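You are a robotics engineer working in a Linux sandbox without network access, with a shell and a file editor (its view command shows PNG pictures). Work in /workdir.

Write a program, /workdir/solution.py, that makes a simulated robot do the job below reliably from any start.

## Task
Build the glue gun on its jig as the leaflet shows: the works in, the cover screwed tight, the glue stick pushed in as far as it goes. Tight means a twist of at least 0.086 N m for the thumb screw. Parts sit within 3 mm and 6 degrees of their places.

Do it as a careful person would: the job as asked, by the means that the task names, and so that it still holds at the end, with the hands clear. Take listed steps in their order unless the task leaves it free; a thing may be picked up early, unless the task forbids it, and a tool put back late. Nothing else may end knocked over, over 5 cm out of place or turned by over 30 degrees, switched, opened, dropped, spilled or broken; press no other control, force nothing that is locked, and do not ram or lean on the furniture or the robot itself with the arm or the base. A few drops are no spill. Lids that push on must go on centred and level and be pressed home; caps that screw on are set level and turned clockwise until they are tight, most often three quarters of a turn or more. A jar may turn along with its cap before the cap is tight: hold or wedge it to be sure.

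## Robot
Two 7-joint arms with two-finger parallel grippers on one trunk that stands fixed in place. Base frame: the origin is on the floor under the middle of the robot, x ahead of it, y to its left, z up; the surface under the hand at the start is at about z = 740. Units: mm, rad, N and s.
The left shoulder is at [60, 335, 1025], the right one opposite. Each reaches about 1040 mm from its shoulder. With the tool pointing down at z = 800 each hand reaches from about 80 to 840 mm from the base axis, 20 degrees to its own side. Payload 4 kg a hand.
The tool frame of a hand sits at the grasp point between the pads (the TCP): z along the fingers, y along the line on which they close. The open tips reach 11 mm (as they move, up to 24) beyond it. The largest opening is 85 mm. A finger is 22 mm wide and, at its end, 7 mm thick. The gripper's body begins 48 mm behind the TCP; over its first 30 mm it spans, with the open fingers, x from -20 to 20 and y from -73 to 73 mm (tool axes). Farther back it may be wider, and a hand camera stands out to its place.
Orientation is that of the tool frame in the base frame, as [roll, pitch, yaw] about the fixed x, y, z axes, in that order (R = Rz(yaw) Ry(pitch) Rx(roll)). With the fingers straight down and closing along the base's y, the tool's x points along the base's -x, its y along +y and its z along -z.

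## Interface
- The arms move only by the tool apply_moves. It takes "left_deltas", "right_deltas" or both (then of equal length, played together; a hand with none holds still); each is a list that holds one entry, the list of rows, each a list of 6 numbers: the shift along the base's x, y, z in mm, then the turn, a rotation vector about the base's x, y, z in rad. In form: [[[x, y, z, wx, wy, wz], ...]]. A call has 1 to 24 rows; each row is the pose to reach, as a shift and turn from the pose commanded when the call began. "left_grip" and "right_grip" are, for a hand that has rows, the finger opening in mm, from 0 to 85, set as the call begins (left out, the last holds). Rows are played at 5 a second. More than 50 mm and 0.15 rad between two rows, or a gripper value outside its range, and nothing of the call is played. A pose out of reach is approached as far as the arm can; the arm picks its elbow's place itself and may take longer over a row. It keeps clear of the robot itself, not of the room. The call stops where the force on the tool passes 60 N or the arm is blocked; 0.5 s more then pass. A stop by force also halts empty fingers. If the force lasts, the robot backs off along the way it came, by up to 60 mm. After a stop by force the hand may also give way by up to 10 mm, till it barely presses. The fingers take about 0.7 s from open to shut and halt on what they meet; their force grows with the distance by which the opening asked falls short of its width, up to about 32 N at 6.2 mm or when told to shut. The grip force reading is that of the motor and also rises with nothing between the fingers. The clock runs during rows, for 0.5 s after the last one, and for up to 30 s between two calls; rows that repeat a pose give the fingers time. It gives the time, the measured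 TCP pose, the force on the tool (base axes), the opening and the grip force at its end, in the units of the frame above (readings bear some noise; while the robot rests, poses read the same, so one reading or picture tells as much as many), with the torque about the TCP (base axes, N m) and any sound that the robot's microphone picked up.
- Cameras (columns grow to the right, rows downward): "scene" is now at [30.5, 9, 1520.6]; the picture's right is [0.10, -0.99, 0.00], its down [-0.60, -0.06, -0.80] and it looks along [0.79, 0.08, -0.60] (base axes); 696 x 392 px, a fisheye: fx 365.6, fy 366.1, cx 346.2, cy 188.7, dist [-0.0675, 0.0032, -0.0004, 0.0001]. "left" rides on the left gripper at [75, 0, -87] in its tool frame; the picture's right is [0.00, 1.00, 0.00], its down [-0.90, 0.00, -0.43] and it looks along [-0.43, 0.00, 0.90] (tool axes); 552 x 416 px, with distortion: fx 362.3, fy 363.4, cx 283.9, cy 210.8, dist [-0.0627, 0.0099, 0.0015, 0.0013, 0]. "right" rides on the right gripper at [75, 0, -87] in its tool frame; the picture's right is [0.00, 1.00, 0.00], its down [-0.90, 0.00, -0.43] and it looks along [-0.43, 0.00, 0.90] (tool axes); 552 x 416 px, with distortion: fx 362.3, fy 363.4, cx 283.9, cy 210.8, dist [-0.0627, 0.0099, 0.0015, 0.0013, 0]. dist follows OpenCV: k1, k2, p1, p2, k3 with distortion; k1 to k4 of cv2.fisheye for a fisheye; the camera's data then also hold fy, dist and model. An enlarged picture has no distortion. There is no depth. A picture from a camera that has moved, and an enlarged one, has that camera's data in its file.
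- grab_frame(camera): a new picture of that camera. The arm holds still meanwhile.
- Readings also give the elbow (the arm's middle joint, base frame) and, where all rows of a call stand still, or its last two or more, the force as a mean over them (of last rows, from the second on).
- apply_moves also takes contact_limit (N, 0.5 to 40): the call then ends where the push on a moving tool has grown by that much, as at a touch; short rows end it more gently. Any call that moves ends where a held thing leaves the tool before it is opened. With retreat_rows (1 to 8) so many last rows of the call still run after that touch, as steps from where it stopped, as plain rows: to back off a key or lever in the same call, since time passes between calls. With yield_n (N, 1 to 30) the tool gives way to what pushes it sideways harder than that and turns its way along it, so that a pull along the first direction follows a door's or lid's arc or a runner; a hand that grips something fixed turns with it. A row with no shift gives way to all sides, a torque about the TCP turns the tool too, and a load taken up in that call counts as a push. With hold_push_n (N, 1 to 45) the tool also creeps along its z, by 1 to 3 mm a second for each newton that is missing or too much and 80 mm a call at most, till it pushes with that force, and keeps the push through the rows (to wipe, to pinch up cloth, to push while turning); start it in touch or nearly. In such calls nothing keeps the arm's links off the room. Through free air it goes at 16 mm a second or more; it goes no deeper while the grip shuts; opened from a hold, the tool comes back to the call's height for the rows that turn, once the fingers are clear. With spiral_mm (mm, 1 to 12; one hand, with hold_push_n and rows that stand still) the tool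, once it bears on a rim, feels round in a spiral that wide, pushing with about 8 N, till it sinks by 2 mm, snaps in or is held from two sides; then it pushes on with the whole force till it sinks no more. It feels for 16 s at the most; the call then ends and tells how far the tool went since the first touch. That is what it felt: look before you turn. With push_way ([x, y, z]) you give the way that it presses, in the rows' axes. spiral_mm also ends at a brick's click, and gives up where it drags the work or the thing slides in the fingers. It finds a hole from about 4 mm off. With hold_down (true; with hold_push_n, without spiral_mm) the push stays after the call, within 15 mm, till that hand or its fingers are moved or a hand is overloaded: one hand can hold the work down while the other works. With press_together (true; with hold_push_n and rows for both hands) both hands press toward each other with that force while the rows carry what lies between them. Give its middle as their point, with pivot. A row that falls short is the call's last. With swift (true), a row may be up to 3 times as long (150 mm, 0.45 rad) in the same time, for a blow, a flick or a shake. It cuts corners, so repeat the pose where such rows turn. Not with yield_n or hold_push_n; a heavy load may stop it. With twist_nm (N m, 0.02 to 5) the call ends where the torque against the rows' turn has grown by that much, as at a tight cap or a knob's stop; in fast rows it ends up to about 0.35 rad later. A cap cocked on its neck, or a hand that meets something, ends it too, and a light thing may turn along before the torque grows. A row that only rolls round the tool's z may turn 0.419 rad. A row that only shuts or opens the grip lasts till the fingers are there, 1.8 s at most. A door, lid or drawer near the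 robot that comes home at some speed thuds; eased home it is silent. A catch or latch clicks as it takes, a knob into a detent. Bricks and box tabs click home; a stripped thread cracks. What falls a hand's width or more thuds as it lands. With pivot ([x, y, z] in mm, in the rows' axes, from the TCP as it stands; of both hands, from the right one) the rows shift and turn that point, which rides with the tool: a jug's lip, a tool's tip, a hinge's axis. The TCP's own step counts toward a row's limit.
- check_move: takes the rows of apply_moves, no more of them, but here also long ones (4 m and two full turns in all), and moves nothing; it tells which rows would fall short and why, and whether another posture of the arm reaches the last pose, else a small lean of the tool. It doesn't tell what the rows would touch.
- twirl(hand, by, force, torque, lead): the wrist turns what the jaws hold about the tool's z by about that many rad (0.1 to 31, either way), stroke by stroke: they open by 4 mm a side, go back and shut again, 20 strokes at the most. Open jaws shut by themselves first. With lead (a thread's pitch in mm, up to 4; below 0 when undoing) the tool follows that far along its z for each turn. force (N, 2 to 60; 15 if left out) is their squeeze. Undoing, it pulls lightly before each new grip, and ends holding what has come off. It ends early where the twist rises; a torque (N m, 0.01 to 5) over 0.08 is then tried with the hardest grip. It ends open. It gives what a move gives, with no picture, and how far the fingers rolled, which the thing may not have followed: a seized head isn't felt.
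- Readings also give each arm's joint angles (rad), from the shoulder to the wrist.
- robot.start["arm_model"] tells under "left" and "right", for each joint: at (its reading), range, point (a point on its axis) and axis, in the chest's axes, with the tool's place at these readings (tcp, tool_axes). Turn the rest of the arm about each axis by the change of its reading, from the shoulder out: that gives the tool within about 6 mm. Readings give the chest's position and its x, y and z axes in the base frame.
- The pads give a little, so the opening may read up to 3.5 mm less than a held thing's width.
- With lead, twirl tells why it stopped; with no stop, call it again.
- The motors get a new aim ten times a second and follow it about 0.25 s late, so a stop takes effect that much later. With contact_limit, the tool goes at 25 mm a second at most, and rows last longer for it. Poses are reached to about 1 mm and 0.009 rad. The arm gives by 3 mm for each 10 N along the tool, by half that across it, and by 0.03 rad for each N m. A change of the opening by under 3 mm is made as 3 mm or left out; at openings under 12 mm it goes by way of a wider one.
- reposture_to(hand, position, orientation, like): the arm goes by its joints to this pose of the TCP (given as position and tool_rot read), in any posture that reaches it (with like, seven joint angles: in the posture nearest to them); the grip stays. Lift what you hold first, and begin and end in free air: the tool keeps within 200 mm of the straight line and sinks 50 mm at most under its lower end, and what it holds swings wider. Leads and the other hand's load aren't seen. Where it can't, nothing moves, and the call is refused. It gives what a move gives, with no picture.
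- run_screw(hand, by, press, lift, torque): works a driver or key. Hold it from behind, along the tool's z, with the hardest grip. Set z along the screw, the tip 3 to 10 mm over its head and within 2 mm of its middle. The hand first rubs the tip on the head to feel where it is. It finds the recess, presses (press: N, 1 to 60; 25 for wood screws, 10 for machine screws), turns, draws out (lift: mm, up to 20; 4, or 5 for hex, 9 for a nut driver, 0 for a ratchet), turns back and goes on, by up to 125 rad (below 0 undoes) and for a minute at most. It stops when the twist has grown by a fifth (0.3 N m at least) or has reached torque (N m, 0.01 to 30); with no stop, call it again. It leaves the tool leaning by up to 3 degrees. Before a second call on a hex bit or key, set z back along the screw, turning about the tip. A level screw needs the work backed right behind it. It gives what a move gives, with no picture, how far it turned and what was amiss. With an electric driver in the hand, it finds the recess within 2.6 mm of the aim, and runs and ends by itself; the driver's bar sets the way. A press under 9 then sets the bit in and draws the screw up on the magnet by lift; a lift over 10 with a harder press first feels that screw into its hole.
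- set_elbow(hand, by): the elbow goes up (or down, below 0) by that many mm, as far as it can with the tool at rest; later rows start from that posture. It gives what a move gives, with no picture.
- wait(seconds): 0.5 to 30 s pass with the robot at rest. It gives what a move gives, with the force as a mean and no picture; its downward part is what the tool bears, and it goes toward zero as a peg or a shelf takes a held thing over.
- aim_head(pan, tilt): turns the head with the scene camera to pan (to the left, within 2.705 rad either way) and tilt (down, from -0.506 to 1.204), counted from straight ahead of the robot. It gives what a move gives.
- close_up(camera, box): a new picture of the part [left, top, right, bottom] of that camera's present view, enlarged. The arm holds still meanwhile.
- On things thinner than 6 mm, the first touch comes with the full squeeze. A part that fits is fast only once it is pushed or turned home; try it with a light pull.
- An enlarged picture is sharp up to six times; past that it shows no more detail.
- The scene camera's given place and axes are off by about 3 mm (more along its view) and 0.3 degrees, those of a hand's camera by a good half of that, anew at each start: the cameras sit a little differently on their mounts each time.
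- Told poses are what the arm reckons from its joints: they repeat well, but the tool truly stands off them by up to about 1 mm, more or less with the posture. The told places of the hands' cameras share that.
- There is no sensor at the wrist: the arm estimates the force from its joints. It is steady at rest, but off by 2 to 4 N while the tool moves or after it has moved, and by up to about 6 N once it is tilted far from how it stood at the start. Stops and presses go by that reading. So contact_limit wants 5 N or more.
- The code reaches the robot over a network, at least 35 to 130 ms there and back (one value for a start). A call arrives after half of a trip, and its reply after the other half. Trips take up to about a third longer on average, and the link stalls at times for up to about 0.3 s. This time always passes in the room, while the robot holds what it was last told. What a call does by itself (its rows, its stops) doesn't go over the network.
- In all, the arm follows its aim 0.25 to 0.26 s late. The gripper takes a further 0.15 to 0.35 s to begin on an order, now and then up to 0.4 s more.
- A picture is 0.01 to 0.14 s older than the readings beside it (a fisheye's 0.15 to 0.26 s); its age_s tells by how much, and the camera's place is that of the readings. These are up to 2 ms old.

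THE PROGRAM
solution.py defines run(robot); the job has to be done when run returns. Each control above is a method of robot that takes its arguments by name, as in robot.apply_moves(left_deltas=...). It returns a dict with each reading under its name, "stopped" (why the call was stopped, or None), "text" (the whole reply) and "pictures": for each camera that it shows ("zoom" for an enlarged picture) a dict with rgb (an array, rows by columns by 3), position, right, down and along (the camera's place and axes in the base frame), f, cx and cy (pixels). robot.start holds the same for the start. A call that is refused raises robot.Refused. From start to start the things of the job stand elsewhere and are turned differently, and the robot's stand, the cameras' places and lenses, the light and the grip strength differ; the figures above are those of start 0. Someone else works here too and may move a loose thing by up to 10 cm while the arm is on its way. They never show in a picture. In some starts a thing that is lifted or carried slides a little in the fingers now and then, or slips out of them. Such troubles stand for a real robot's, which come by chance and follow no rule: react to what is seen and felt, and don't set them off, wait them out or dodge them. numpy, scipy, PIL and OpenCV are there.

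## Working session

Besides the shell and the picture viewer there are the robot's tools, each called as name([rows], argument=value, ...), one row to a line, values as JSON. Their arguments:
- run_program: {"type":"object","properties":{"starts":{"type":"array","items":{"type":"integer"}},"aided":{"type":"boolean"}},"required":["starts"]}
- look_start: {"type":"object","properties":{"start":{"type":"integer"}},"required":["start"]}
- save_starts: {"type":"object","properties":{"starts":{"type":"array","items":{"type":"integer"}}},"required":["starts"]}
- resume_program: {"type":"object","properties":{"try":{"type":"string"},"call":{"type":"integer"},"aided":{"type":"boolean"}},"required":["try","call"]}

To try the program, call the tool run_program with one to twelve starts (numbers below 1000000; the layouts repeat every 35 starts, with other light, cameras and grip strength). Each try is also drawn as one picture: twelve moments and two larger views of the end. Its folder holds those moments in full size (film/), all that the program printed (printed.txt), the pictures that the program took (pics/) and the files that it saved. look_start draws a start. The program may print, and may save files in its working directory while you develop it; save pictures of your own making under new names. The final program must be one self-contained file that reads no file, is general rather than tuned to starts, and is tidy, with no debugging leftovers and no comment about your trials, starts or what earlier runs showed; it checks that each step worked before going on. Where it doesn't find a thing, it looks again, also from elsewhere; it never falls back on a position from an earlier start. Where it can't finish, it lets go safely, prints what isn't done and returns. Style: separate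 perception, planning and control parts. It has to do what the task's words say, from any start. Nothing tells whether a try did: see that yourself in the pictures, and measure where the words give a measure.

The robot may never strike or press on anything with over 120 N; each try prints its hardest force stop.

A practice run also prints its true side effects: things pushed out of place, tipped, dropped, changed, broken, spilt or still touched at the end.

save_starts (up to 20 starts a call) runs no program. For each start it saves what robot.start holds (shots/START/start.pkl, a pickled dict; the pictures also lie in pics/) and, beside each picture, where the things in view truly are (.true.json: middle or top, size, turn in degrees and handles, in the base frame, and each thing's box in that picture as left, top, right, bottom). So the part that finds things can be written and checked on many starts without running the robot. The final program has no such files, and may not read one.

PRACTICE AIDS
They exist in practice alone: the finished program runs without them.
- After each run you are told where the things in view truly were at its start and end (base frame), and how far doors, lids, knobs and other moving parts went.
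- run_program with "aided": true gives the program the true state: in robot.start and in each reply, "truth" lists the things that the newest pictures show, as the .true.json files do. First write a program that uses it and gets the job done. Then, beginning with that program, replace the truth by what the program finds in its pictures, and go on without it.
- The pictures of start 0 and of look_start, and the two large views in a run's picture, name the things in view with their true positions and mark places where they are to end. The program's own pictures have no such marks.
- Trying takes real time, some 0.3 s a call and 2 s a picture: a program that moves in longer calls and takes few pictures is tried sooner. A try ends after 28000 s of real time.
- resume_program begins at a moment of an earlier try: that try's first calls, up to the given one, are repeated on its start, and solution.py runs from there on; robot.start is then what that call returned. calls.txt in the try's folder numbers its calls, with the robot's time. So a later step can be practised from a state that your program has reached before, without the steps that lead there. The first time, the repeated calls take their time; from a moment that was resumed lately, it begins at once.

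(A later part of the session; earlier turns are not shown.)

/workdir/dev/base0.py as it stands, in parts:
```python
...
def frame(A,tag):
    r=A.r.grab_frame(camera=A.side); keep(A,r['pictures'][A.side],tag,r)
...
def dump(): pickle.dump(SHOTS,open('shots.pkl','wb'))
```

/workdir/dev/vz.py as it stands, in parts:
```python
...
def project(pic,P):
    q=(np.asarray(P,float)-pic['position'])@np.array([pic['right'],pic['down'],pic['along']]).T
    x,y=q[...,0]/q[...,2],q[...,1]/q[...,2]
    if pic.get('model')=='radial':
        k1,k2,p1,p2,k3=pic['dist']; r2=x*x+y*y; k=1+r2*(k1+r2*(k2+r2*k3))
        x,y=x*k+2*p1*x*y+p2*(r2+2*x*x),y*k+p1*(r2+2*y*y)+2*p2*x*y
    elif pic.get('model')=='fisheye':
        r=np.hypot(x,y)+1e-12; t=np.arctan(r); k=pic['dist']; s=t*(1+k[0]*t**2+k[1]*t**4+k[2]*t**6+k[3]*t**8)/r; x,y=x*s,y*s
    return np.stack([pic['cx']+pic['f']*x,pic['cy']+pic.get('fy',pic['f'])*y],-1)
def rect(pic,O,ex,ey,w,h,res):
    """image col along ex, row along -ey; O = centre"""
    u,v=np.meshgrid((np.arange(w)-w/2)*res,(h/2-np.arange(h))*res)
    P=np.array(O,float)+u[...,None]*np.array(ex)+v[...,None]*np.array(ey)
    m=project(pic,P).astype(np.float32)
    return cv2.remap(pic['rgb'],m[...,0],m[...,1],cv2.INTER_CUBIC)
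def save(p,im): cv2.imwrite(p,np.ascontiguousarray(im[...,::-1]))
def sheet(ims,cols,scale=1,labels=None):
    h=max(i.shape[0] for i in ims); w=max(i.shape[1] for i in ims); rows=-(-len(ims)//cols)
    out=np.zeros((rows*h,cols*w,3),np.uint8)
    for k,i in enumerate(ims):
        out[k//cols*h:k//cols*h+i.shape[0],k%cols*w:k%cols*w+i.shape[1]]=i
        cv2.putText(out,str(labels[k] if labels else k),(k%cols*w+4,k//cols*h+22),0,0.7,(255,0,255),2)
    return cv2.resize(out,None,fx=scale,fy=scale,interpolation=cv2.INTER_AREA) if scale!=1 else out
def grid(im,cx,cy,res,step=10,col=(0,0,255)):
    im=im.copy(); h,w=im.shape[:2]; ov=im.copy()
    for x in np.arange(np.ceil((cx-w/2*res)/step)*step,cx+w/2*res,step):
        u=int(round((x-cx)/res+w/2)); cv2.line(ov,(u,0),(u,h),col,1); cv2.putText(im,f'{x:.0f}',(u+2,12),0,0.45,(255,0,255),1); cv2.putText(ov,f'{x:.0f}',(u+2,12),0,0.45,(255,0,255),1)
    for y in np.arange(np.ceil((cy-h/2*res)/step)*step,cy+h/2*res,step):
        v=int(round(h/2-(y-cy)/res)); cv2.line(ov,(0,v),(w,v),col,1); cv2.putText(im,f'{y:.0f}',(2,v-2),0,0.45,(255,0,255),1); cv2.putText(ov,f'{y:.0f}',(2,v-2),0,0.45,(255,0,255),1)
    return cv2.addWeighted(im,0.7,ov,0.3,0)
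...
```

View /tmp/a.png

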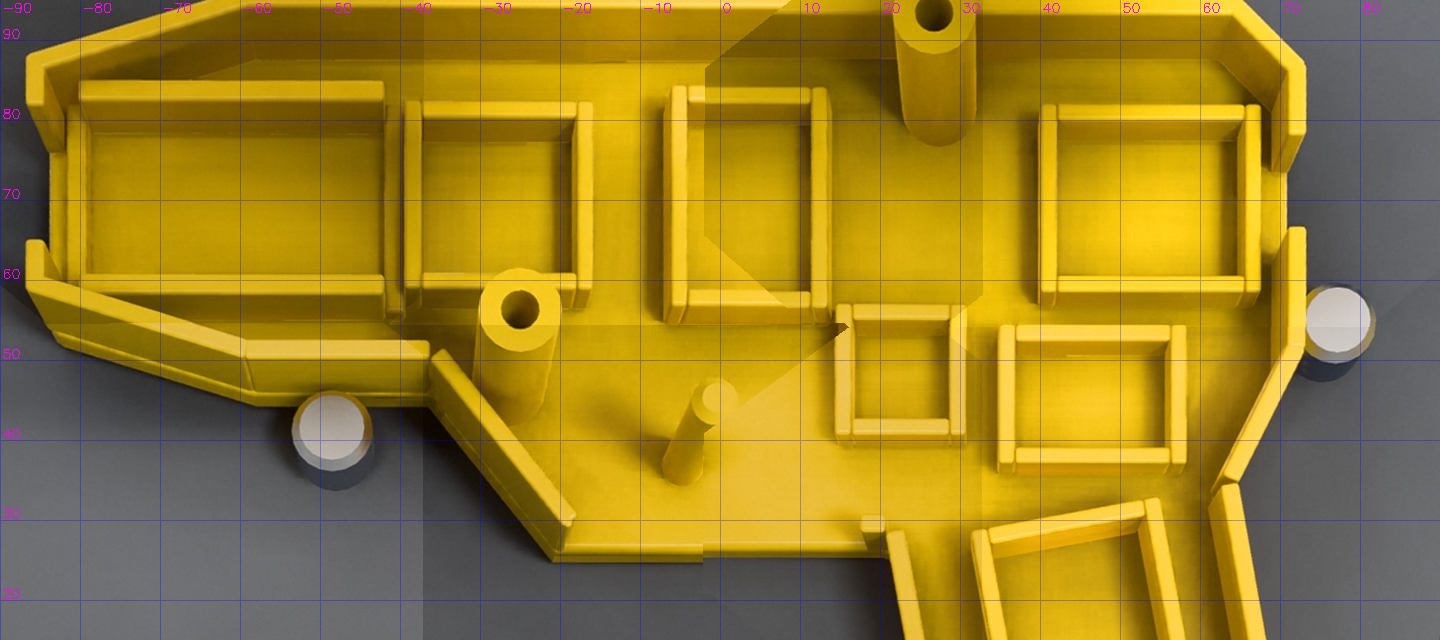

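View /tmp/b.png

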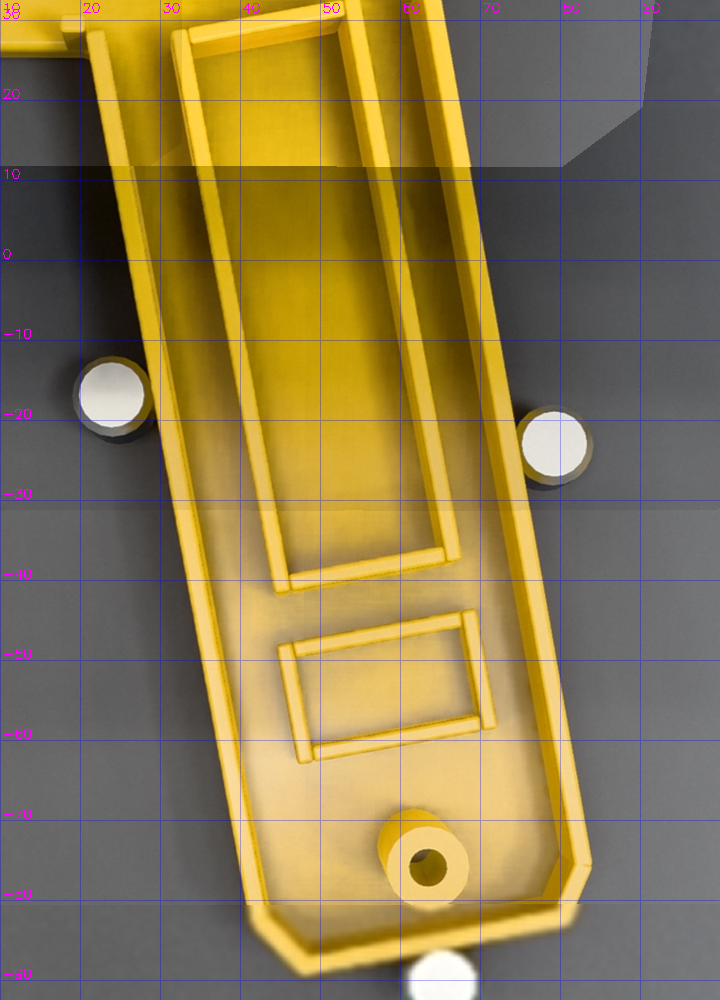

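```bash
mkdir -p /workdir/src; cd /workdir/src; cat > 10_geometry.py <<'EOF'
# ======================================================================================
# Geometry: poses are 4x4 matrices, lengths are in mm
# ======================================================================================

X, Y, Z = np.eye(3)


def unit(v):
    v = np.asarray(v, float)
    return v / (np.linalg.norm(v, axis=-1, keepdims=True) + 1e-12)


def rot(vector):
    return cv2.Rodrigues(np.asarray(vector, float))[0]


def rot_vector(R):
    return Rotation.from_matrix(R).as_rotvec()


def pose(R=None, p=(0, 0, 0)):
    T = np.eye(4)
    if R is not None:
        T[:3, :3] = R
    T[:3, 3] = p
    return T


def shift(x=0.0, y=0.0, z=0.0):
    return pose(None, (x, y, z))


def turn(axis, degrees):
    return pose(rot(np.asarray(axis, float) * np.radians(degrees)))


def inverse(T):
    return pose(T[:3, :3].T, -T[:3, :3].T @ T[:3, 3])


def apply(T, points):
    return np.asarray(points, float) @ T[:3, :3].T + T[:3, 3]


def moved(T, vector):
    """T shifted along the axes of its parent frame."""
    return shift(*vector) @ T


def nudged(T, step):
    """T shifted by step[:3] and turned by step[3:] about its own origin, in parent axes."""
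    return pose(rot(step[3:]) @ T[:3, :3], T[:3, 3] + step[:3])


def difference(A, B):
    """The step that nudges B to A."""
    return np.r_[A[:3, 3] - B[:3, 3], rot_vector(A[:3, :3] @ B[:3, :3].T)]


def gap(A, B):
    """Distance (mm) and angle (degrees) between two poses."""
    d = difference(A, B)
    return np.linalg.norm(d[:3]), np.degrees(np.linalg.norm(d[3:]))


class Solid:
    """A convex body spanned by two rings of corners and grown by a rounding radius."""

    def __init__(self, low, high, radius, colour):
        n = len(low)
        i, j = np.arange(n), (np.arange(n) + 1) % n
        self.corners = np.vstack([low, high])
        self.radius, self.colour = radius, colour
        self.centre = self.corners.mean(0)
        self.reach = np.linalg.norm(self.corners - self.centre, axis=1).max() + radius
        cap = np.cross(low - low.mean(0), low[j] - low.mean(0)).sum(0)
        normals = unit(np.vstack([np.cross(low[j] - low, high - low), cap, cap]))
        anchors = np.vstack([low, low[0], high[0]])
        self.normals = normals * np.sign(((anchors - self.centre) * normals).sum(1))[:, None]
        self.offsets = (anchors * self.normals).sum(1) + radius
        self.edges = np.vstack([np.c_[i, j], np.c_[i + n, j + n], np.c_[j, j + n]])
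        self.faces = np.vstack([np.c_[i, i * 0 + n], np.c_[i, i * 0 + n + 1], np.c_[i, j]])

    def distance(self, points):
        """Signed distance, underestimated off edges and corners."""
        return (points @ self.normals.T - self.offsets).max(-1)

    def hides(self, points, eye, margin):
        """Whether the body, grown by margin, lies between each point and the eye."""
        above = points @ self.normals.T - self.offsets - margin
        rate = (eye - points) @ self.normals.T
        at = -above / np.where(np.abs(rate) < 1e-9, 1e-9, rate)
        enter = np.where(rate <= -1e-9, at, 0).max(1)
        return enter < np.where(rate > -1e-9, at, 1).min(1)


def prism(outline, z0, z1, colour, radius=0.0, frame=np.eye(4)):
    """A convex outline (counter-clockwise) drawn out from z0 to z1."""
    outline = np.asarray(outline, float)
    along = unit(np.roll(outline, -1, 0) - outline)
    inward = np.c_[-along[:, 1], along[:, 0]]
    before = np.roll(inward, 1, 0)
    core = outline + radius * (inward + before) / (1 + (inward * before).sum(1))[:, None]
    rings = [apply(frame, np.c_[core, np.full(len(core), z)]) for z in (z0 + radius, z1 - radius)]
    return Solid(*rings, radius, colour)


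def box(xs, ys, zs, colour, radius=0.0, frame=np.eye(4)):
    outline = [(xs[0], ys[0]), (xs[1], ys[0]), (xs[1], ys[1]), (xs[0], ys[1])]
    return prism(outline, *zs, colour, radius, frame)


def circle(centre, axis, diameter, sides=24):
    axis = unit(axis)
    u = unit(np.cross(axis, X if abs(axis[0]) < 0.9 else Y))
    angle = np.arange(sides)[:, None] * 2 * np.pi / sides
    ring = np.cos(angle) * u + np.sin(angle) * np.cross(axis, u)
    return np.asarray(centre, float) + ring * diameter / (1 + np.cos(np.pi / sides))


def rod(start, end, diameter, colour, radius=0.0, end_diameter=None, sides=24):
    """A cylinder or a cone."""
    start, end = np.asarray(start, float), np.asarray(end, float)
    axis = unit(end - start)
    low = circle(start + axis * radius, axis, diameter - 2 * radius, sides)
    high = circle(end - axis * radius, axis, (end_diameter or diameter) - 2 * radius, sides)
    return Solid(low, high, radius, colour)


class Mark:
    """A closed line on a face: the rim of a hole or the border of a label."""

    def __init__(self, outline, normal):
        self.outline, self.normal = np.asarray(outline, float), unit(normal)


def hole(centre, normal, diameter):
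    return Mark(circle(centre, normal, diameter), normal)


class Shape:
    """Solids and marks, with the points on their edges that a picture can show."""

    def __init__(self, solids, marks=(), spacing=1.5):
        self.solids, self.marks = list(solids), list(marks)
        rows = []
        for k, s in enumerate(self.solids):
            count = len(s.edges)
            rows.append(np.c_[s.corners[s.edges[:, 0]], s.corners[s.edges[:, 1]],
                              s.normals[s.faces[:, 0]], s.normals[s.faces[:, 1]],
                              np.full(count, s.radius), np.full(count, k)])
        for m in self.marks:
            count = len(m.outline)
            rows.append(np.c_[m.outline, np.roll(m.outline, -1, 0), np.tile(m.normal, (count, 2)),
                              np.zeros(count), np.full(count, -1)])
        rows = np.vstack(rows)
        self.start, self.span = rows[:, :3], rows[:, 3:6] - rows[:, :3]
        self.left, self.right = rows[:, 6:9], rows[:, 9:12]
        self.radius, self.owner = rows[:, 12], rows[:, 13].astype(int)
        self.sharp = ((self.left * self.right).sum(1) < 0.85) | (self.owner < 0)
        counts = np.maximum(1, np.round(np.linalg.norm(self.span, axis=1) / spacing)).astype(int)
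        self.edge = np.repeat(np.arange(len(rows)), counts)
        self.fraction = np.concatenate([(np.arange(c) + 0.5) / c for c in counts])
        self.corners = np.vstack([s.corners for s in self.solids])
        self.radii = np.concatenate([np.full(len(s.corners), s.radius) for s in self.solids])

    def extent(self, T, direction):
        """Least and greatest height of the shape at pose T along a direction."""
        height = apply(T, self.corners) @ direction
        return (height - self.radii).min(), (height + self.radii).max()

    def distance(self, points):
        return np.min([s.distance(points) for s in self.solids], axis=0)

    def hides(self, points, eye, margin=0.0, owner=None):
        hidden = np.zeros(len(points), bool)
        rays = unit(points - eye)
        for k, s in enumerate(self.solids):
            offset = s.centre - eye
            near = offset @ offset - (rays @ offset) ** 2 < (s.reach + max(margin, 0)) ** 2
            near &= ~hidden if owner is None else ~hidden & (owner != k)
            if near.any():
                hidden[near] = s.hides(points[near], eye, margin)
        return hidden

    def edge_points(self, eye, edge, fraction):
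        """Points on the rounded edges as seen from the eye, their outward sides and kinds."""
        core = self.start[edge] + self.span[edge] * fraction[:, None]
        left, right, ray = self.left[edge], self.right[edge], unit(eye - core)
        facing_left, facing_right = (left * ray).sum(1), (right * ray).sum(1)
        outline = (facing_left > 0) != (facing_right > 0)
        crease = (np.minimum(facing_left, facing_right) > 0.12) & self.sharp[edge]
        middle, side = unit(left + right), unit(np.cross(self.span[edge], ray))
        side *= np.where((side * middle).sum(1) < 0, -1, 1)[:, None]
        points = core + self.radius[edge, None] * np.where(outline[:, None], side, middle)
        return points, side, outline, crease

    def contour(self, eye, keep=None):
        """Indices, points, outward sides and outline flags of the edge points in sight."""
        points, side, outline, crease = self.edge_points(eye, self.edge, self.fraction)
        index = np.flatnonzero((outline | crease) & (True if keep is None else keep(points)))
        owner = self.owner[self.edge[index]]
        lifted = points[index] + 0.15 * unit(eye - points[index])
        index = index[~self.hides(lifted, eye, 0.02, owner)]
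        return index, points[index], side[index], outline[index]
EOF
cat > 00_head.py <<'EOF'
import cv2
import numpy as np
from scipy.spatial.transform import Rotation
EOF
cat > ../dev/fitlib.py <<'EOF'
import sys,glob,pickle
exec(open('/workdir/src/00_head.py').read()); exec(open('/workdir/src/10_geometry.py').read())
import vz
from scipy.ndimage import gaussian_filter1d
import scipy.sparse as sp
def campose(p): 
    R=np.array([p['right'],p['down'],p['along']]).T; u,_,v=np.linalg.svd(R); return pose(u@v,p['position'])
def toolpose(p): return pose(Rotation.from_euler('xyz',p['rpy']).as_matrix(),p['tcp'])
def proj(p,q):
    pp=dict(p,position=np.zeros(3),right=X,down=Y,along=Z); return vz.project(pp,q)
def measure(p,uv,n,L,tol=None,minG=2.0):
    if 'img' not in p: p['img']=cv2.GaussianBlur(p['rgb'].astype(np.float32),(0,0),0.6)
    s=np.arange(-L-3,L+3.01,0.5); t=np.c_[-n[:,1],n[:,0]]; prof=0
    for k in (-2,-1,0,1,2):
        m=(uv[:,None]+n[:,None]*s[None,:,None]+t[:,None]*k*(1 if p['f']>600 else .5)).astype(np.float32)
        prof=prof+cv2.remap(p['img'],m[...,0],m[...,1],cv2.INTER_LINEAR,borderMode=cv2.BORDER_REPLICATE)/5
    g=np.linalg.norm(gaussian_filter1d(prof,1.6,axis=1,order=1),axis=2)*2
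    pk=(g[:,1:-1]>g[:,:-2])&(g[:,1:-1]>=g[:,2:])&(abs(s[1:-1])<=L)&(g[:,1:-1]>minG)
    sc=np.where(pk,np.sqrt(g[:,1:-1])*np.exp(-.5*(s[1:-1]/(L*.7))**2),0); j=sc.argmax(1)+1; i=np.arange(len(uv))
    a,b,c=g[i,j-1],g[i,j],g[i,j+1]; off=s[j]+.25*(a-c)/np.minimum(a-2*b+c,-1e-6)
    return off,np.where(sc.max(1)>0,b,0)
def sight(shape,T,p,occ=None):
    """T: model->camera"""
    eye=inverse(T)[:3,3]; H,W=p['rgb'].shape[:2]
    def keep(P):
        q=apply(T,P); uv=proj(p,q); return (q[:,2]>20)&(uv[:,0]>4)&(uv[:,0]<W-5)&(uv[:,1]>4)&(uv[:,1]<H-5)&(np.hypot(q[:,0],q[:,1])<1.2*q[:,2])
    idx,P,side,out=shape.contour(eye,keep)
    if occ is not None and len(idx):
        k=~occ(apply(T,P)); idx,P,side,out=idx[k],P[k],side[k],out[k]
    uv=proj(p,apply(T,P)); t=unit(proj(p,apply(T,P+unit(shape.span[shape.edge[idx]])*.1))-uv); n=np.c_[-t[:,1],t[:,0]]
    return idx,P,uv,n,out
def draw(p,shape,T,scale=1,occ=None):
    im=cv2.resize(p['rgb'],None,fx=scale,fy=scale,interpolation=cv2.INTER_CUBIC); idx,P,uv,n,out=sight(shape,T,p,occ)
    for u,o in zip((uv+.5)*scale-.5,out): cv2.circle(im,(int(u[0]*16),int(u[1]*16)),14,(255,0,0) if o else (0,0,255),-1,cv2.LINE_AA,4)
    return im
def bundle(build,par,free,pics,Ts,groups,mm_list,prior_view=(0.5,0.002),occ=None,verbose=True,psig=3.0,minG=2.0,outline_w=1.0):
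    """Ts: state dict: obj[g] world poses, mount{side}, view{g}; groups: per pic (objkey, viewkey)"""
    par=dict(par); p0=dict(par)
    okeys=sorted({g[0] for g in groups}); vkeys=sorted({g[1] for g in groups}); mkeys=sorted({p.get('mk',p['side']) for p in pics})
    for v in vkeys: Ts.setdefault(('v',v),np.zeros(6))
    for m in mkeys: Ts.setdefault(('m',m),np.zeros(6))
    keys=[('o',o) for o in okeys]+[('m',m) for m in mkeys]+[('v',v) for v in vkeys]; col={k:len(free)+6*i for i,k in enumerate(keys)}; N=len(free)+6*len(keys)
    def cam(p,g,dm=0,dv=0):
        m=Ts[('m',p.get('mk',p['side']))]+dm; v=Ts[('v',g[1])]+dv
        C=campose(p)@pose(rot(m[3:]),m[:3]); c=np.array(p['tcp'])
        return shift(*c)@pose(rot(v[3:]),v[:3])@shift(*-c)@C
    def rel(p,g,do=np.zeros(6),dm=0,dv=0): return inverse(cam(p,g,dm,dv))@nudged(Ts[('o',g[0])],do)
    for mm in mm_list:
        sh=build(par); var=[build(dict(par,**{k:par[k]+1e-3})) for k in free]
        A=np.zeros((N,N)); b=np.zeros(N); allr=[]
        for p,g in zip(pics,groups):
            T=rel(p,g); idx,P,uv,n,out=sight(sh,T,p,(lambda q:occ(p,q)) if occ else None)
            if len(idx)<5: continue
            pxmm=p['f']/np.median(apply(T,P)[:,2]); off,G=measure(p,uv,n,max(2,mm*pxmm),minG=minG)
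            r=off/pxmm; sig=max(0.04,0.3/pxmm); w=np.minimum(G/15,1)/(1+(r/max(mm*.3,sig*1.5))**2)/sig**2/10*np.where(out,outline_w,1)
            eye=inverse(T)[:3,3]; e,f=sh.edge[idx],sh.fraction[idx]
            d=lambda TT,PP,h: ((proj(p,apply(TT,PP))-uv)*n).sum(1)/pxmm/h
            J=[d(T,v.edge_points(eye,e,f)[0],1e-3) for v in var]; J=[np.where(abs(j)<30,j,0) for j in J]; cols=list(range(len(free)))
            for key,nm in ((('o',g[0]),'do'),(('m',p.get('mk',p['side'])),'dm'),(('v',g[1]),'dv')):
                for k in range(6):
                    J.append(d(rel(p,g,**{nm:np.eye(6)[k]*1e-5}),P,1e-5)); cols.append(col[key]+k)
            J=np.array(J).T; A[np.ix_(cols,cols)]+=J.T@(J*w[:,None]); b[cols]+=J.T@(w*r); allr.append(r[G>minG])
        for i,k in enumerate(free): A[i,i]+=1/psig**2; b[i]+=(p0[k]-par[k])/psig**2
        for key in keys:
            s={'o':(100,1),'m':(2,.005),'v':prior_view}[key[0]]; w=np.repeat(1/np.array(s,float)**2,3); c=col[key]
            A[c:c+6,c:c+6]+=np.diag(w)
            if key[0]!='o': b[c:c+6]-=w*Ts[key]
        x=np.linalg.solve(A,b); sd=np.sqrt(np.diag(np.linalg.inv(A)))
        for i,k in enumerate(free): par[k]+=x[i]
        for key in keys:
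            c=col[key]; Ts[key]=nudged(Ts[key],x[c:c+6]) if key[0]=='o' else Ts[key]+x[c:c+6]
        allr=np.concatenate(allr)
        if verbose: print(mm,len(allr),'med',np.median(abs(allr)).round(3),flush=True)
    return par,dict(zip(free,sd)),rel
def viewkeys(pics): return [(p['side'],tuple(p['tcp']),tuple(p['rpy'])) for p in pics]
EOF
cat > ../dev/fit_housing.py <<'EOF'
from fitlib import *
np.set_printoptions(precision=3,suppress=True,linewidth=150)
S=pickle.load(open('../data/h13.pkl','rb'))
OUT=[(-83.5,-14),(-58,-21),(-36,-21),(-20.5,-41),(21,-41),(41,-151),(48,-157),(80,-151),(83.5,-144),(63.5,-35),(71,-18),(71,13),(63,21),(-58,21),(-83.5,14)]
par=dict(floor=2.5,wall=13.5,t=2.2,rt=2,boss=25.5,bd=9.5,hd=4.4,pinx=-4,piny=-31,pinh=21,pind=4.6,b0x=-26,b0y=-21,b1x=26,b1y=14,b2x=62.5,b2y=-142,r=0.45,ang=10)
for i,(x,y) in enumerate(OUT): par[f'x{i}']=x; par[f'y{i}']=y
PK=dict(heater=(-60.7,0,38,21,10),sleeve=(-27.8,0,19,19,8),carr=(3.6,0,17,23,8),guide=(53.3,0,23,19,8),pilot=(22.5,-21,12,12,8),switch=(46,-24,19,13,8),cell=(49,-72,19.5,66,8),charge=(58,-121,21,11,8))
for k,v in PK.items():
    for n,x in zip('xylwh',v): par[k+n]=x
par['heatere']=5
def build(p):
    O=np.array([(p[f'x{i}'],p[f'y{i}']) for i in range(15)]); so=[]; r=p['r']; Yc='y'
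    def wall(a,b,z0,z1,t,r):
        d=b-a; L=np.linalg.norm(d); return box((0,L),(0,t),(z0,z1),Yc,r,shift(*a)@turn(Z,np.degrees(np.arctan2(d[1],d[0]))))
    for ids in ([0,1,2,13,14],[2,3,4,9,10,11,12,13],[4,5,6,7,8,9]): so.append(prism(O[ids],0,p['floor'],Yc,r))
    for i in range(15):
        a,b=O[i],O[(i+1)%15]
        if i==3: continue
        if i in (10,14):
            s=1 if i==10 else -1
            so+=[wall(a,np.array([a[0],-s*(5 if i==10 else 8.)]),p['floor']-.5,p['wall'],p['t'],r),wall(np.array([b[0],s*(5 if i==10 else 8.)]),b,p['floor']-.5,p['wall'],p['t'],r)]
        else: so.append(wall(a,b,p['floor']-.5,p['wall'],p['t'],r))
    for k in PK:
        F=shift(p[k+'x'],p[k+'y'])@turn(Z,p['ang'] if k in('cell','charge') else 0); l,w,t=p[k+'l']/2,p[k+'w']/2,p['rt']; z=(p['floor']-1,p[k+'h']); ze=(z[0],p['heatere']) if k=='heater' else z
        so+=[box((-l,l),(w,w+t),z,Yc,r,F),box((-l,l),(-w-t,-w),z,Yc,r,F),box((l,l+t),(-w-t,w+t),ze,Yc,r,F),box((-l-t,-l),(-w-t,w+t),ze,Yc,r,F)]
    marks=[]
    for i in range(3):
        x,y=p[f'b{i}x'],p[f'b{i}y']; so.append(rod((x,y,1),(x,y,p['boss']),p['bd'],Yc)); marks.append(hole((x,y,p['boss']),Z,p['hd']))
    so.append(rod((p['pinx'],p['piny'],1),(p['pinx'],p['piny'],p['pinh']),p['pind'],Yc))
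    return Shape(so,marks)
if __name__=='__main__':
    Ts={('o',0):shift(623+68,-28,752)@turn(Z,-90)}
    groups=[(0,v) for v in viewkeys(S)]
    full=[i for i,p in enumerate(S) if p['f']<400]
    occ=lambda p,q:(q[:,1]/q[:,2]>0.13)&(abs(q[:,0]/q[:,2])>0.28)
    par,sd,rel=bundle(build,par,[],[S[i] for i in full],Ts,[groups[i] for i in full],[3,2,2,1.5],occ=occ)
    free=[k for k in par if k not in('sleevey','x0','guidey','r')]
    par,sd,rel=bundle(build,par,free,S,Ts,groups,[2,2,1.5,1.5,1.2,1,1,.7,.7,.5,.5,.4],occ=occ)
    print({k:round(float(v),2) for k,v in par.items()}); print(Ts[('o',0)],Ts[('m','right')])
    print(np.array([v for k,v in Ts.items() if k[0]=='v'])*[1,1,1,1e3,1e3,1e3])
    pickle.dump((par,Ts),open('../data/hfit.pkl','wb'))
    sh=build(par); idx=[5,9,18,21,25,39]
    vz.save('/tmp/a.png',vz.sheet([draw(S[i],sh,rel(S[i],groups[i]),1.3) for i in idx],2,1,idx))
EOF
cd ../dev; time python3 fit_housing.py
```

```text
3 30463 med 0.882
2 29419 med 0.674
2 29646 med 0.633
1.5 27889 med 0.53
2 51749 med 0.518
2 51695 med 0.461
1.5 50147 med 0.388
1.5 50454 med 0.373
1.2 47969 med 0.336
1 46770 med 0.308
1 46507 med 0.295
0.7 45116 med 0.268
0.7 44994 med 0.262
0.5 43735 med 0.24
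0.5 43608 med 0.237
0.4 42512 med 0.223
{'floor': 3.82, 'wall': 13.91, 't': 2.23, 'rt': 1.96, 'boss': 25.36, 'bd': 9.15, 'hd': 4.16, 'pinx': -4.03, 'piny': -30.79, 'pinh': 23.51, 'pind': 4.92, 'b0x': -25.66, 'b0y': -21.55, 'b1x': 27.38, 'b1y': 13.24, 'b2x': 62.89, 'b2y': -140.88, 'r': 0.45, 'ang': 9.3, 'x0': -83.5, 'y0': -13.48, 'x1': -57.45, 'y1': -21.61, 'x2': -35.64, 'y2': -21.61, 'x3': -19.87, 'y3': -41.32, 'x4': 21.6, 'y4': -41.26, 'x5': 41.89, 'y5': -149.22, 'x6': 49.42, 'y6': -155.21, 'x7': 80.14, 'y7': -149.39, 'x8': 83.4, 'y8': -142.08, 'x9': 63.27, 'y9': -34.85, 'x10': 71.08, 'y10': -19.18, 'x11': 70.92, 'y11': 14.6, 'x12': 63.01, 'y12': 21.92, 'x13': -56.71, 'y13': 21.49, 'x14': -83.31, 'y14': 12.99, 'heaterx': -60.06, 'heatery': 0.24, 'heaterl': 37.26, 'heaterw': 21.59, 'heaterh': 8.74, 'sleevex': -27.56, 'sleevey': 0.0, 'sleevel': 18.92, 'sleevew': 18.67, 'sleeveh': 9.0, 'carrx': 3.81, 'carry': -0.02, 'carrl': 16.87, 'carrw': 22.59, 'carrh': 9.61, 'guidex': 53.41, 'guidey': 0.0, 'guidel': 23.02, 'guidew': 19.41, 'guideh': 7.82, 'pilotx': 22.99, 'piloty': -21.11, 'pilotl': 12.01, 'pilotw': 11.94, 'piloth': 8.23, 'switchx': 46.42, 'switchy': -24.24, 'switchl': 19.04, 'switchw': 12.93, 'switchh': 7.89, 'cellx': 48.78, 'celly': -71.55, 'celll': 19.16, 'cellw': 65.23, 'cellh': 8.26, 'chargex': 58.34, 'chargey': -120.13, 'chargel': 21.53, 'chargew': 10.94, 'chargeh': 7.73, 'heatere': 5.73}
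[[ -0.012   1.     -0.006 690.462]
 [ -1.     -0.012  -0.009 -28.608]
 [ -0.009   0.006   1.    755.847]
 [  0.      0.      0.      1.   ]] [-1.66  -1.099 -1.208 -0.009  0.006  0.012]
[[ -0.713  -0.053   0.705   8.907   4.271   3.066]
 [ -0.307  -0.458   0.113   4.418  -3.045   4.518]
 [  0.596   0.007  -0.479  -0.361   2.738   0.99 ]
 [ -0.258   0.272  -0.113   8.713  -4.282   0.293]
 [ -0.243   0.196  -0.27    6.599  -4.192   1.275]
 [ -0.72   -0.24   -1.609  -2.824  -9.971 -11.23 ]
 [ -1.174  -0.144   1.364   2.877 -11.142   1.351]
 [  0.434   1.061   0.483  -0.759  13.569   6.748]
 [  1.909  -0.019  -1.061  -2.661   7.523  -3.201]
 [ -0.992  -1.392   0.238   8.938 -17.733   4.398]
 [  0.308  -0.305  -0.83   -2.152   0.129  -0.327]
 [ -0.024   0.975  -0.293 -22.288   2.654  -6.087]
 [  0.066   0.81   -0.294 -19.401   4.539  -5.482]
 [  0.636   0.467  -1.446  -7.761  10.714   3.07 ]
 [ -0.265  -0.205   3.588   4.53   -8.259   3.628]
 [  0.745  -0.973  -0.095  12.733  12.444  -1.269]]
real	0m51.112s
user	1m21.232s
sys	0m0.536s
```

View /tmp/a.png

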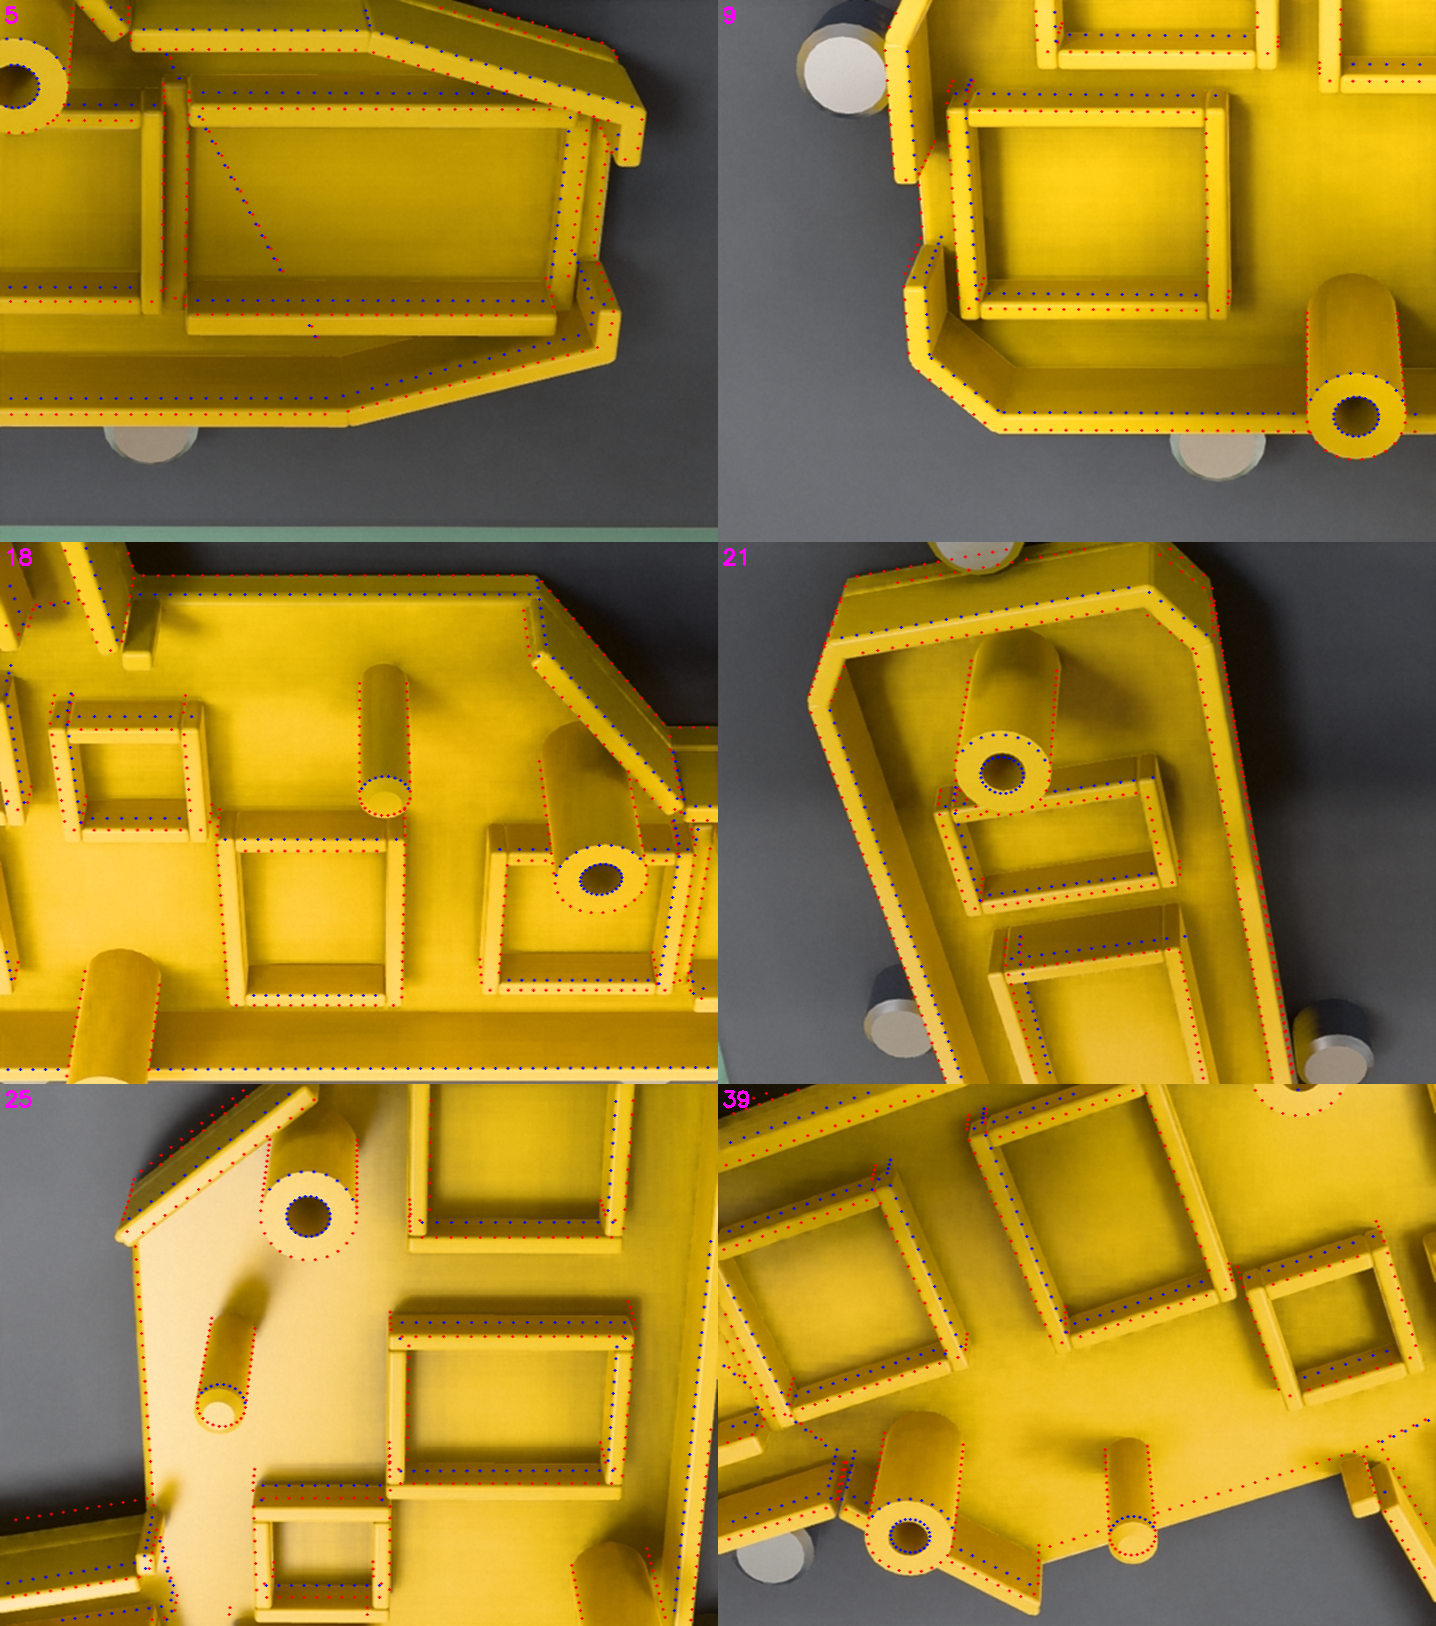

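```bash
cd /workdir/dev; cat > fit_h1.py <<'EOF'
from fitlib import *
from scipy.optimize import least_squares
np.set_printoptions(precision=2,suppress=True,linewidth=150)
S=pickle.load(open('../data/h13.pkl','rb'))
G=shift(623+68,-28,752)@turn(Z,-90)
P0=np.array([(-25.7,-21.5,25.5),(27,13.5,25.5),(62.9,-141,25.5),(-48.5,-27,8),(77,-13,8),(24,-85,8),(79,-91,8),(64.5,-158,8)])
vk=viewkeys(S); V=sorted(set(vk)); obs=[]
ims=[]
for i,p in enumerate(S):
    for k,P in enumerate(apply(G,P0)):
        uv=vz.project(p,P); H,W=p['rgb'].shape[:2]; m=30 if p['f']>500 else 10
        if not(m<uv[0]<W-m and m<uv[1]<H-m): continue
        res=.1; im=vz.rect(p,P,X,Y,160,160,res).astype(np.float32); g=cv2.GaussianBlur(im,(0,0),1)
        gx,gy=cv2.Sobel(g,-1,1,0),cv2.Sobel(g,-1,0,1); best=[]
        for rad in (np.arange(19,23.1,.5) if k<3 else np.arange(38,42.1,.5)):
            a=np.linspace(0,2*np.pi,64,endpoint=False); sc=0
            for t in a:
                e=np.abs(gx*np.cos(t)+gy*np.sin(t)).sum(2)
                sc=sc+np.sqrt(cv2.warpAffine(e,np.float32([[1,0,-rad*np.cos(t)],[0,1,-rad*np.sin(t)]]),(160,160)))
            sc=cv2.resize(sc[40:121,40:121],None,fx=4,fy=4,interpolation=cv2.INTER_CUBIC); j=np.unravel_index(sc.argmax(),sc.shape); best.append((sc.max()/64,rad,(j[1]+.5)/4-.5-40,(j[0]+.5)/4-.5-40))
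        s,rad,dx,dy=max(best)
        if s>9: obs.append((i,k,vz.project(p,P+X*dx*res-Y*dy*res),rad))
print(len(obs)); pickle.dump(obs,open('../data/obs.pkl','wb'))
def cam(p,m,v):
    C=campose(p)@pose(rot(m[3:]),m[:3]); c=np.array(p['tcp']); return shift(*c)@pose(rot(v[3:]),v[:3])@shift(*-c)@C
def res(x,pr=True):
    P=x[:24].reshape(8,3); m=x[24:30]*[1,1,1,1e-3,1e-3,1e-3]; v=x[30:].reshape(-1,6)*[1,1,1,1e-3,1e-3,1e-3]; r=[]; C={}
    for i,k,uv,_ in obs:
        p=S[i]
        if i not in C: C[i]=inverse(cam(p,m,v[V.index(vk[i])]))
        q=apply(C[i],P[k]); r+=list((proj(p,q)-uv)/p['f']*q[2]/(.05 if p['f']>500 else .12))
    return np.r_[r,x[24:30]/[2,2,2,4,4,4],(x[30:].reshape(-1,6)/[.5,.5,.5,1,1,1]).ravel()]
x=np.r_[apply(G,P0).ravel(),np.zeros(6+6*len(V))]
x=least_squares(res,x,loss='soft_l1',max_nfev=40).x; x=least_squares(res,x,loss='cauchy',f_scale=2,max_nfev=40).x
r=res(x)[:2*len(obs)]; print(np.median(abs(r)),(abs(r)>3).mean()); print(x[:24].reshape(8,3)); print(x[24:30]); print(x[30:].reshape(-1,6))
print([np.median([o[3] for o in obs if o[1]==k and S[o[0]]['f']>500]) for k in range(8)])
Ts={('m','right'):x[24:30]*[1,1,1,1e-3,1e-3,1e-3]}
for v,d in zip(V,x[30:].reshape(-1,6)): Ts[('v',v)]=d*[1,1,1,1e-3,1e-3,1e-3]
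pickle.dump((Ts,x[:24].reshape(8,3)),open('../data/hcal.pkl','wb'))
EOF
time python3 fit_h1.py
```

```text
155
0.7005156291106642 0.041935483870967745
[[ 668.59   -2.36  778.23]
 [ 703.63  -56.3   778.22]
 [ 548.58  -90.73  778.31]
 [ 662.58   19.58  760.8 ]
 [ 676.23 -105.78  760.95]
 [ 604.71  -52.84  760.91]
 [ 598.84 -107.83  760.99]
 [ 532.01  -93.96  760.8 ]]
[-0.58 -1.89 -0.26 -4.39 -1.29 -3.07]
[[-0.04 -0.07  0.3  -0.04 -0.4   0.26]
 [ 0.13  0.02  0.26  0.2  -0.46  0.47]
 [ 0.3   0.12 -0.17  0.19 -0.13 -0.23]
 [ 0.15  0.05  0.06  0.5   0.07 -0.28]
 [ 0.15 -0.27 -0.14  0.48  0.06 -0.12]
 [ 0.    0.24  0.01 -0.11 -1.87 -0.49]
 [ 0.08 -0.08  0.1  -0.21 -0.2  -0.02]
 [-0.07  0.06  0.23  0.08 -0.3   0.7 ]
 [-0.06  0.02 -0.08 -1.01 -0.13 -0.05]
 [-0.03 -0.01 -0.22  0.21  0.    0.04]
 [-0.05 -0.01  0.05 -0.07  0.19 -0.4 ]
 [-0.13  0.07 -0.14  0.29  0.08  0.76]
 [-0.22  0.15 -0.06  0.07 -0.09  0.74]
 [-0.09 -0.19 -0.09 -0.29  0.05 -0.74]
 [ 0.12 -0.06 -0.14  0.27  2.02  0.16]
 [-0.23 -0.04  0.07 -0.51  1.44 -0.83]]
[np.float64(21.0), np.float64(21.0), np.float64(21.0), np.float64(40.0), np.float64(40.0), np.float64(40.0), np.float64(40.0), np.float64(39.5)]
real	1m18.192s
user	1m19.489s
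sys	0m0.520s
```

```bash
cd /workdir/dev; cat >> fitlib.py <<'EOF'
def corrected(pics,Ts):
    out=[]
    for p,vk in zip(pics,viewkeys(pics)):
        m=Ts[('m',p.get('mk',p['side']))]; v=Ts.get(('v',vk),np.zeros(6)); C=campose(p)@pose(rot(m[3:]),m[:3]); c=np.array(p['tcp']); C=shift(*c)@pose(rot(v[3:]),v[:3])@shift(*-c)@C
        out.append(dict(p,position=C[:3,3],right=C[:3,0],down=C[:3,1],along=C[:3,2]))
    return out
def section(pics,F,xr,zr,half,res=0.1):
    """edges parallel to F's y; returns map rows z (top first), cols x"""
    xs=np.arange(*xr,res); zs=np.arange(zr[1],zr[0],-res); acc=np.zeros((len(zs),len(xs))); cnt=acc.copy()
    for p in pics:
        H,W=p['rgb'].shape[:2]; im=cv2.GaussianBlur(p['rgb'].astype(np.float32),(0,0),.8); gx,gy=cv2.Sobel(im,-1,1,0)/8,cv2.Sobel(im,-1,0,1)/8; g=0; ok=True
        for y in np.linspace(-half,half,5):
            P=apply(F,np.stack(np.broadcast_arrays(xs[None],y,zs[:,None]),-1)); m=vz.project(p,P).astype(np.float32); t=unit(vz.project(p,P+F[:3,1]*.1)-m)
            ok=ok&(m[...,0]>2)&(m[...,0]<W-3)&(m[...,1]>2)&(m[...,1]<H-3)
            g=g+(cv2.remap(gx,m[...,0],m[...,1],1)*-t[...,1:]+cv2.remap(gy,m[...,0],m[...,1],1)*t[...,:1])/5
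        acc+=np.where(ok,np.log(1+np.linalg.norm(g,axis=2)/.7),0); cnt+=ok
    im=cv2.applyColorMap(np.clip(acc/(cnt+1)*110,0,255).astype(np.uint8),cv2.COLORMAP_BONE)[...,::-1].copy()
    return vz.grid(im,(xr[0]+xr[1])/2,(zr[0]+zr[1])/2,res,5,(255,0,0))
EOF
cat > t.py <<'EOF'
from fitlib import *
S=pickle.load(open('../data/h13.pkl','rb')); Ts,P=pickle.load(open('../data/hcal.pkl','rb'))
C=[p for p in corrected(S,Ts) if p['f']>500]
G=shift(690.6,-28.35,752.8)@turn(Z,-90)
ims=[section(C,G,(-88,-8),(-3,17),3,.11),section(C,G,(-8,72),(-3,17),3,.11),section(C,G@shift(0,-23),(-8,72),(-3,17),3,.11)]
for x in (-52,-28,4,50): ims.append(section(C,G@shift(x)@turn(Z,90),(-50,30),(-3,17),3,.11))
Hd=G@shift(49,-72)@turn(Z,10)
ims+=[section(C,Hd,(-40,40),(-3,17),8,.11),section(C,Hd@turn(Z,90),(-90,-10),(-3,17),4,.11),section(C,Hd@turn(Z,90),(-10,70),(-3,17),4,.11)]
vz.save('/tmp/a.png',vz.sheet(ims,2,1,['']*10))
EOF
python3 t.py
```

```text
(no output)
```

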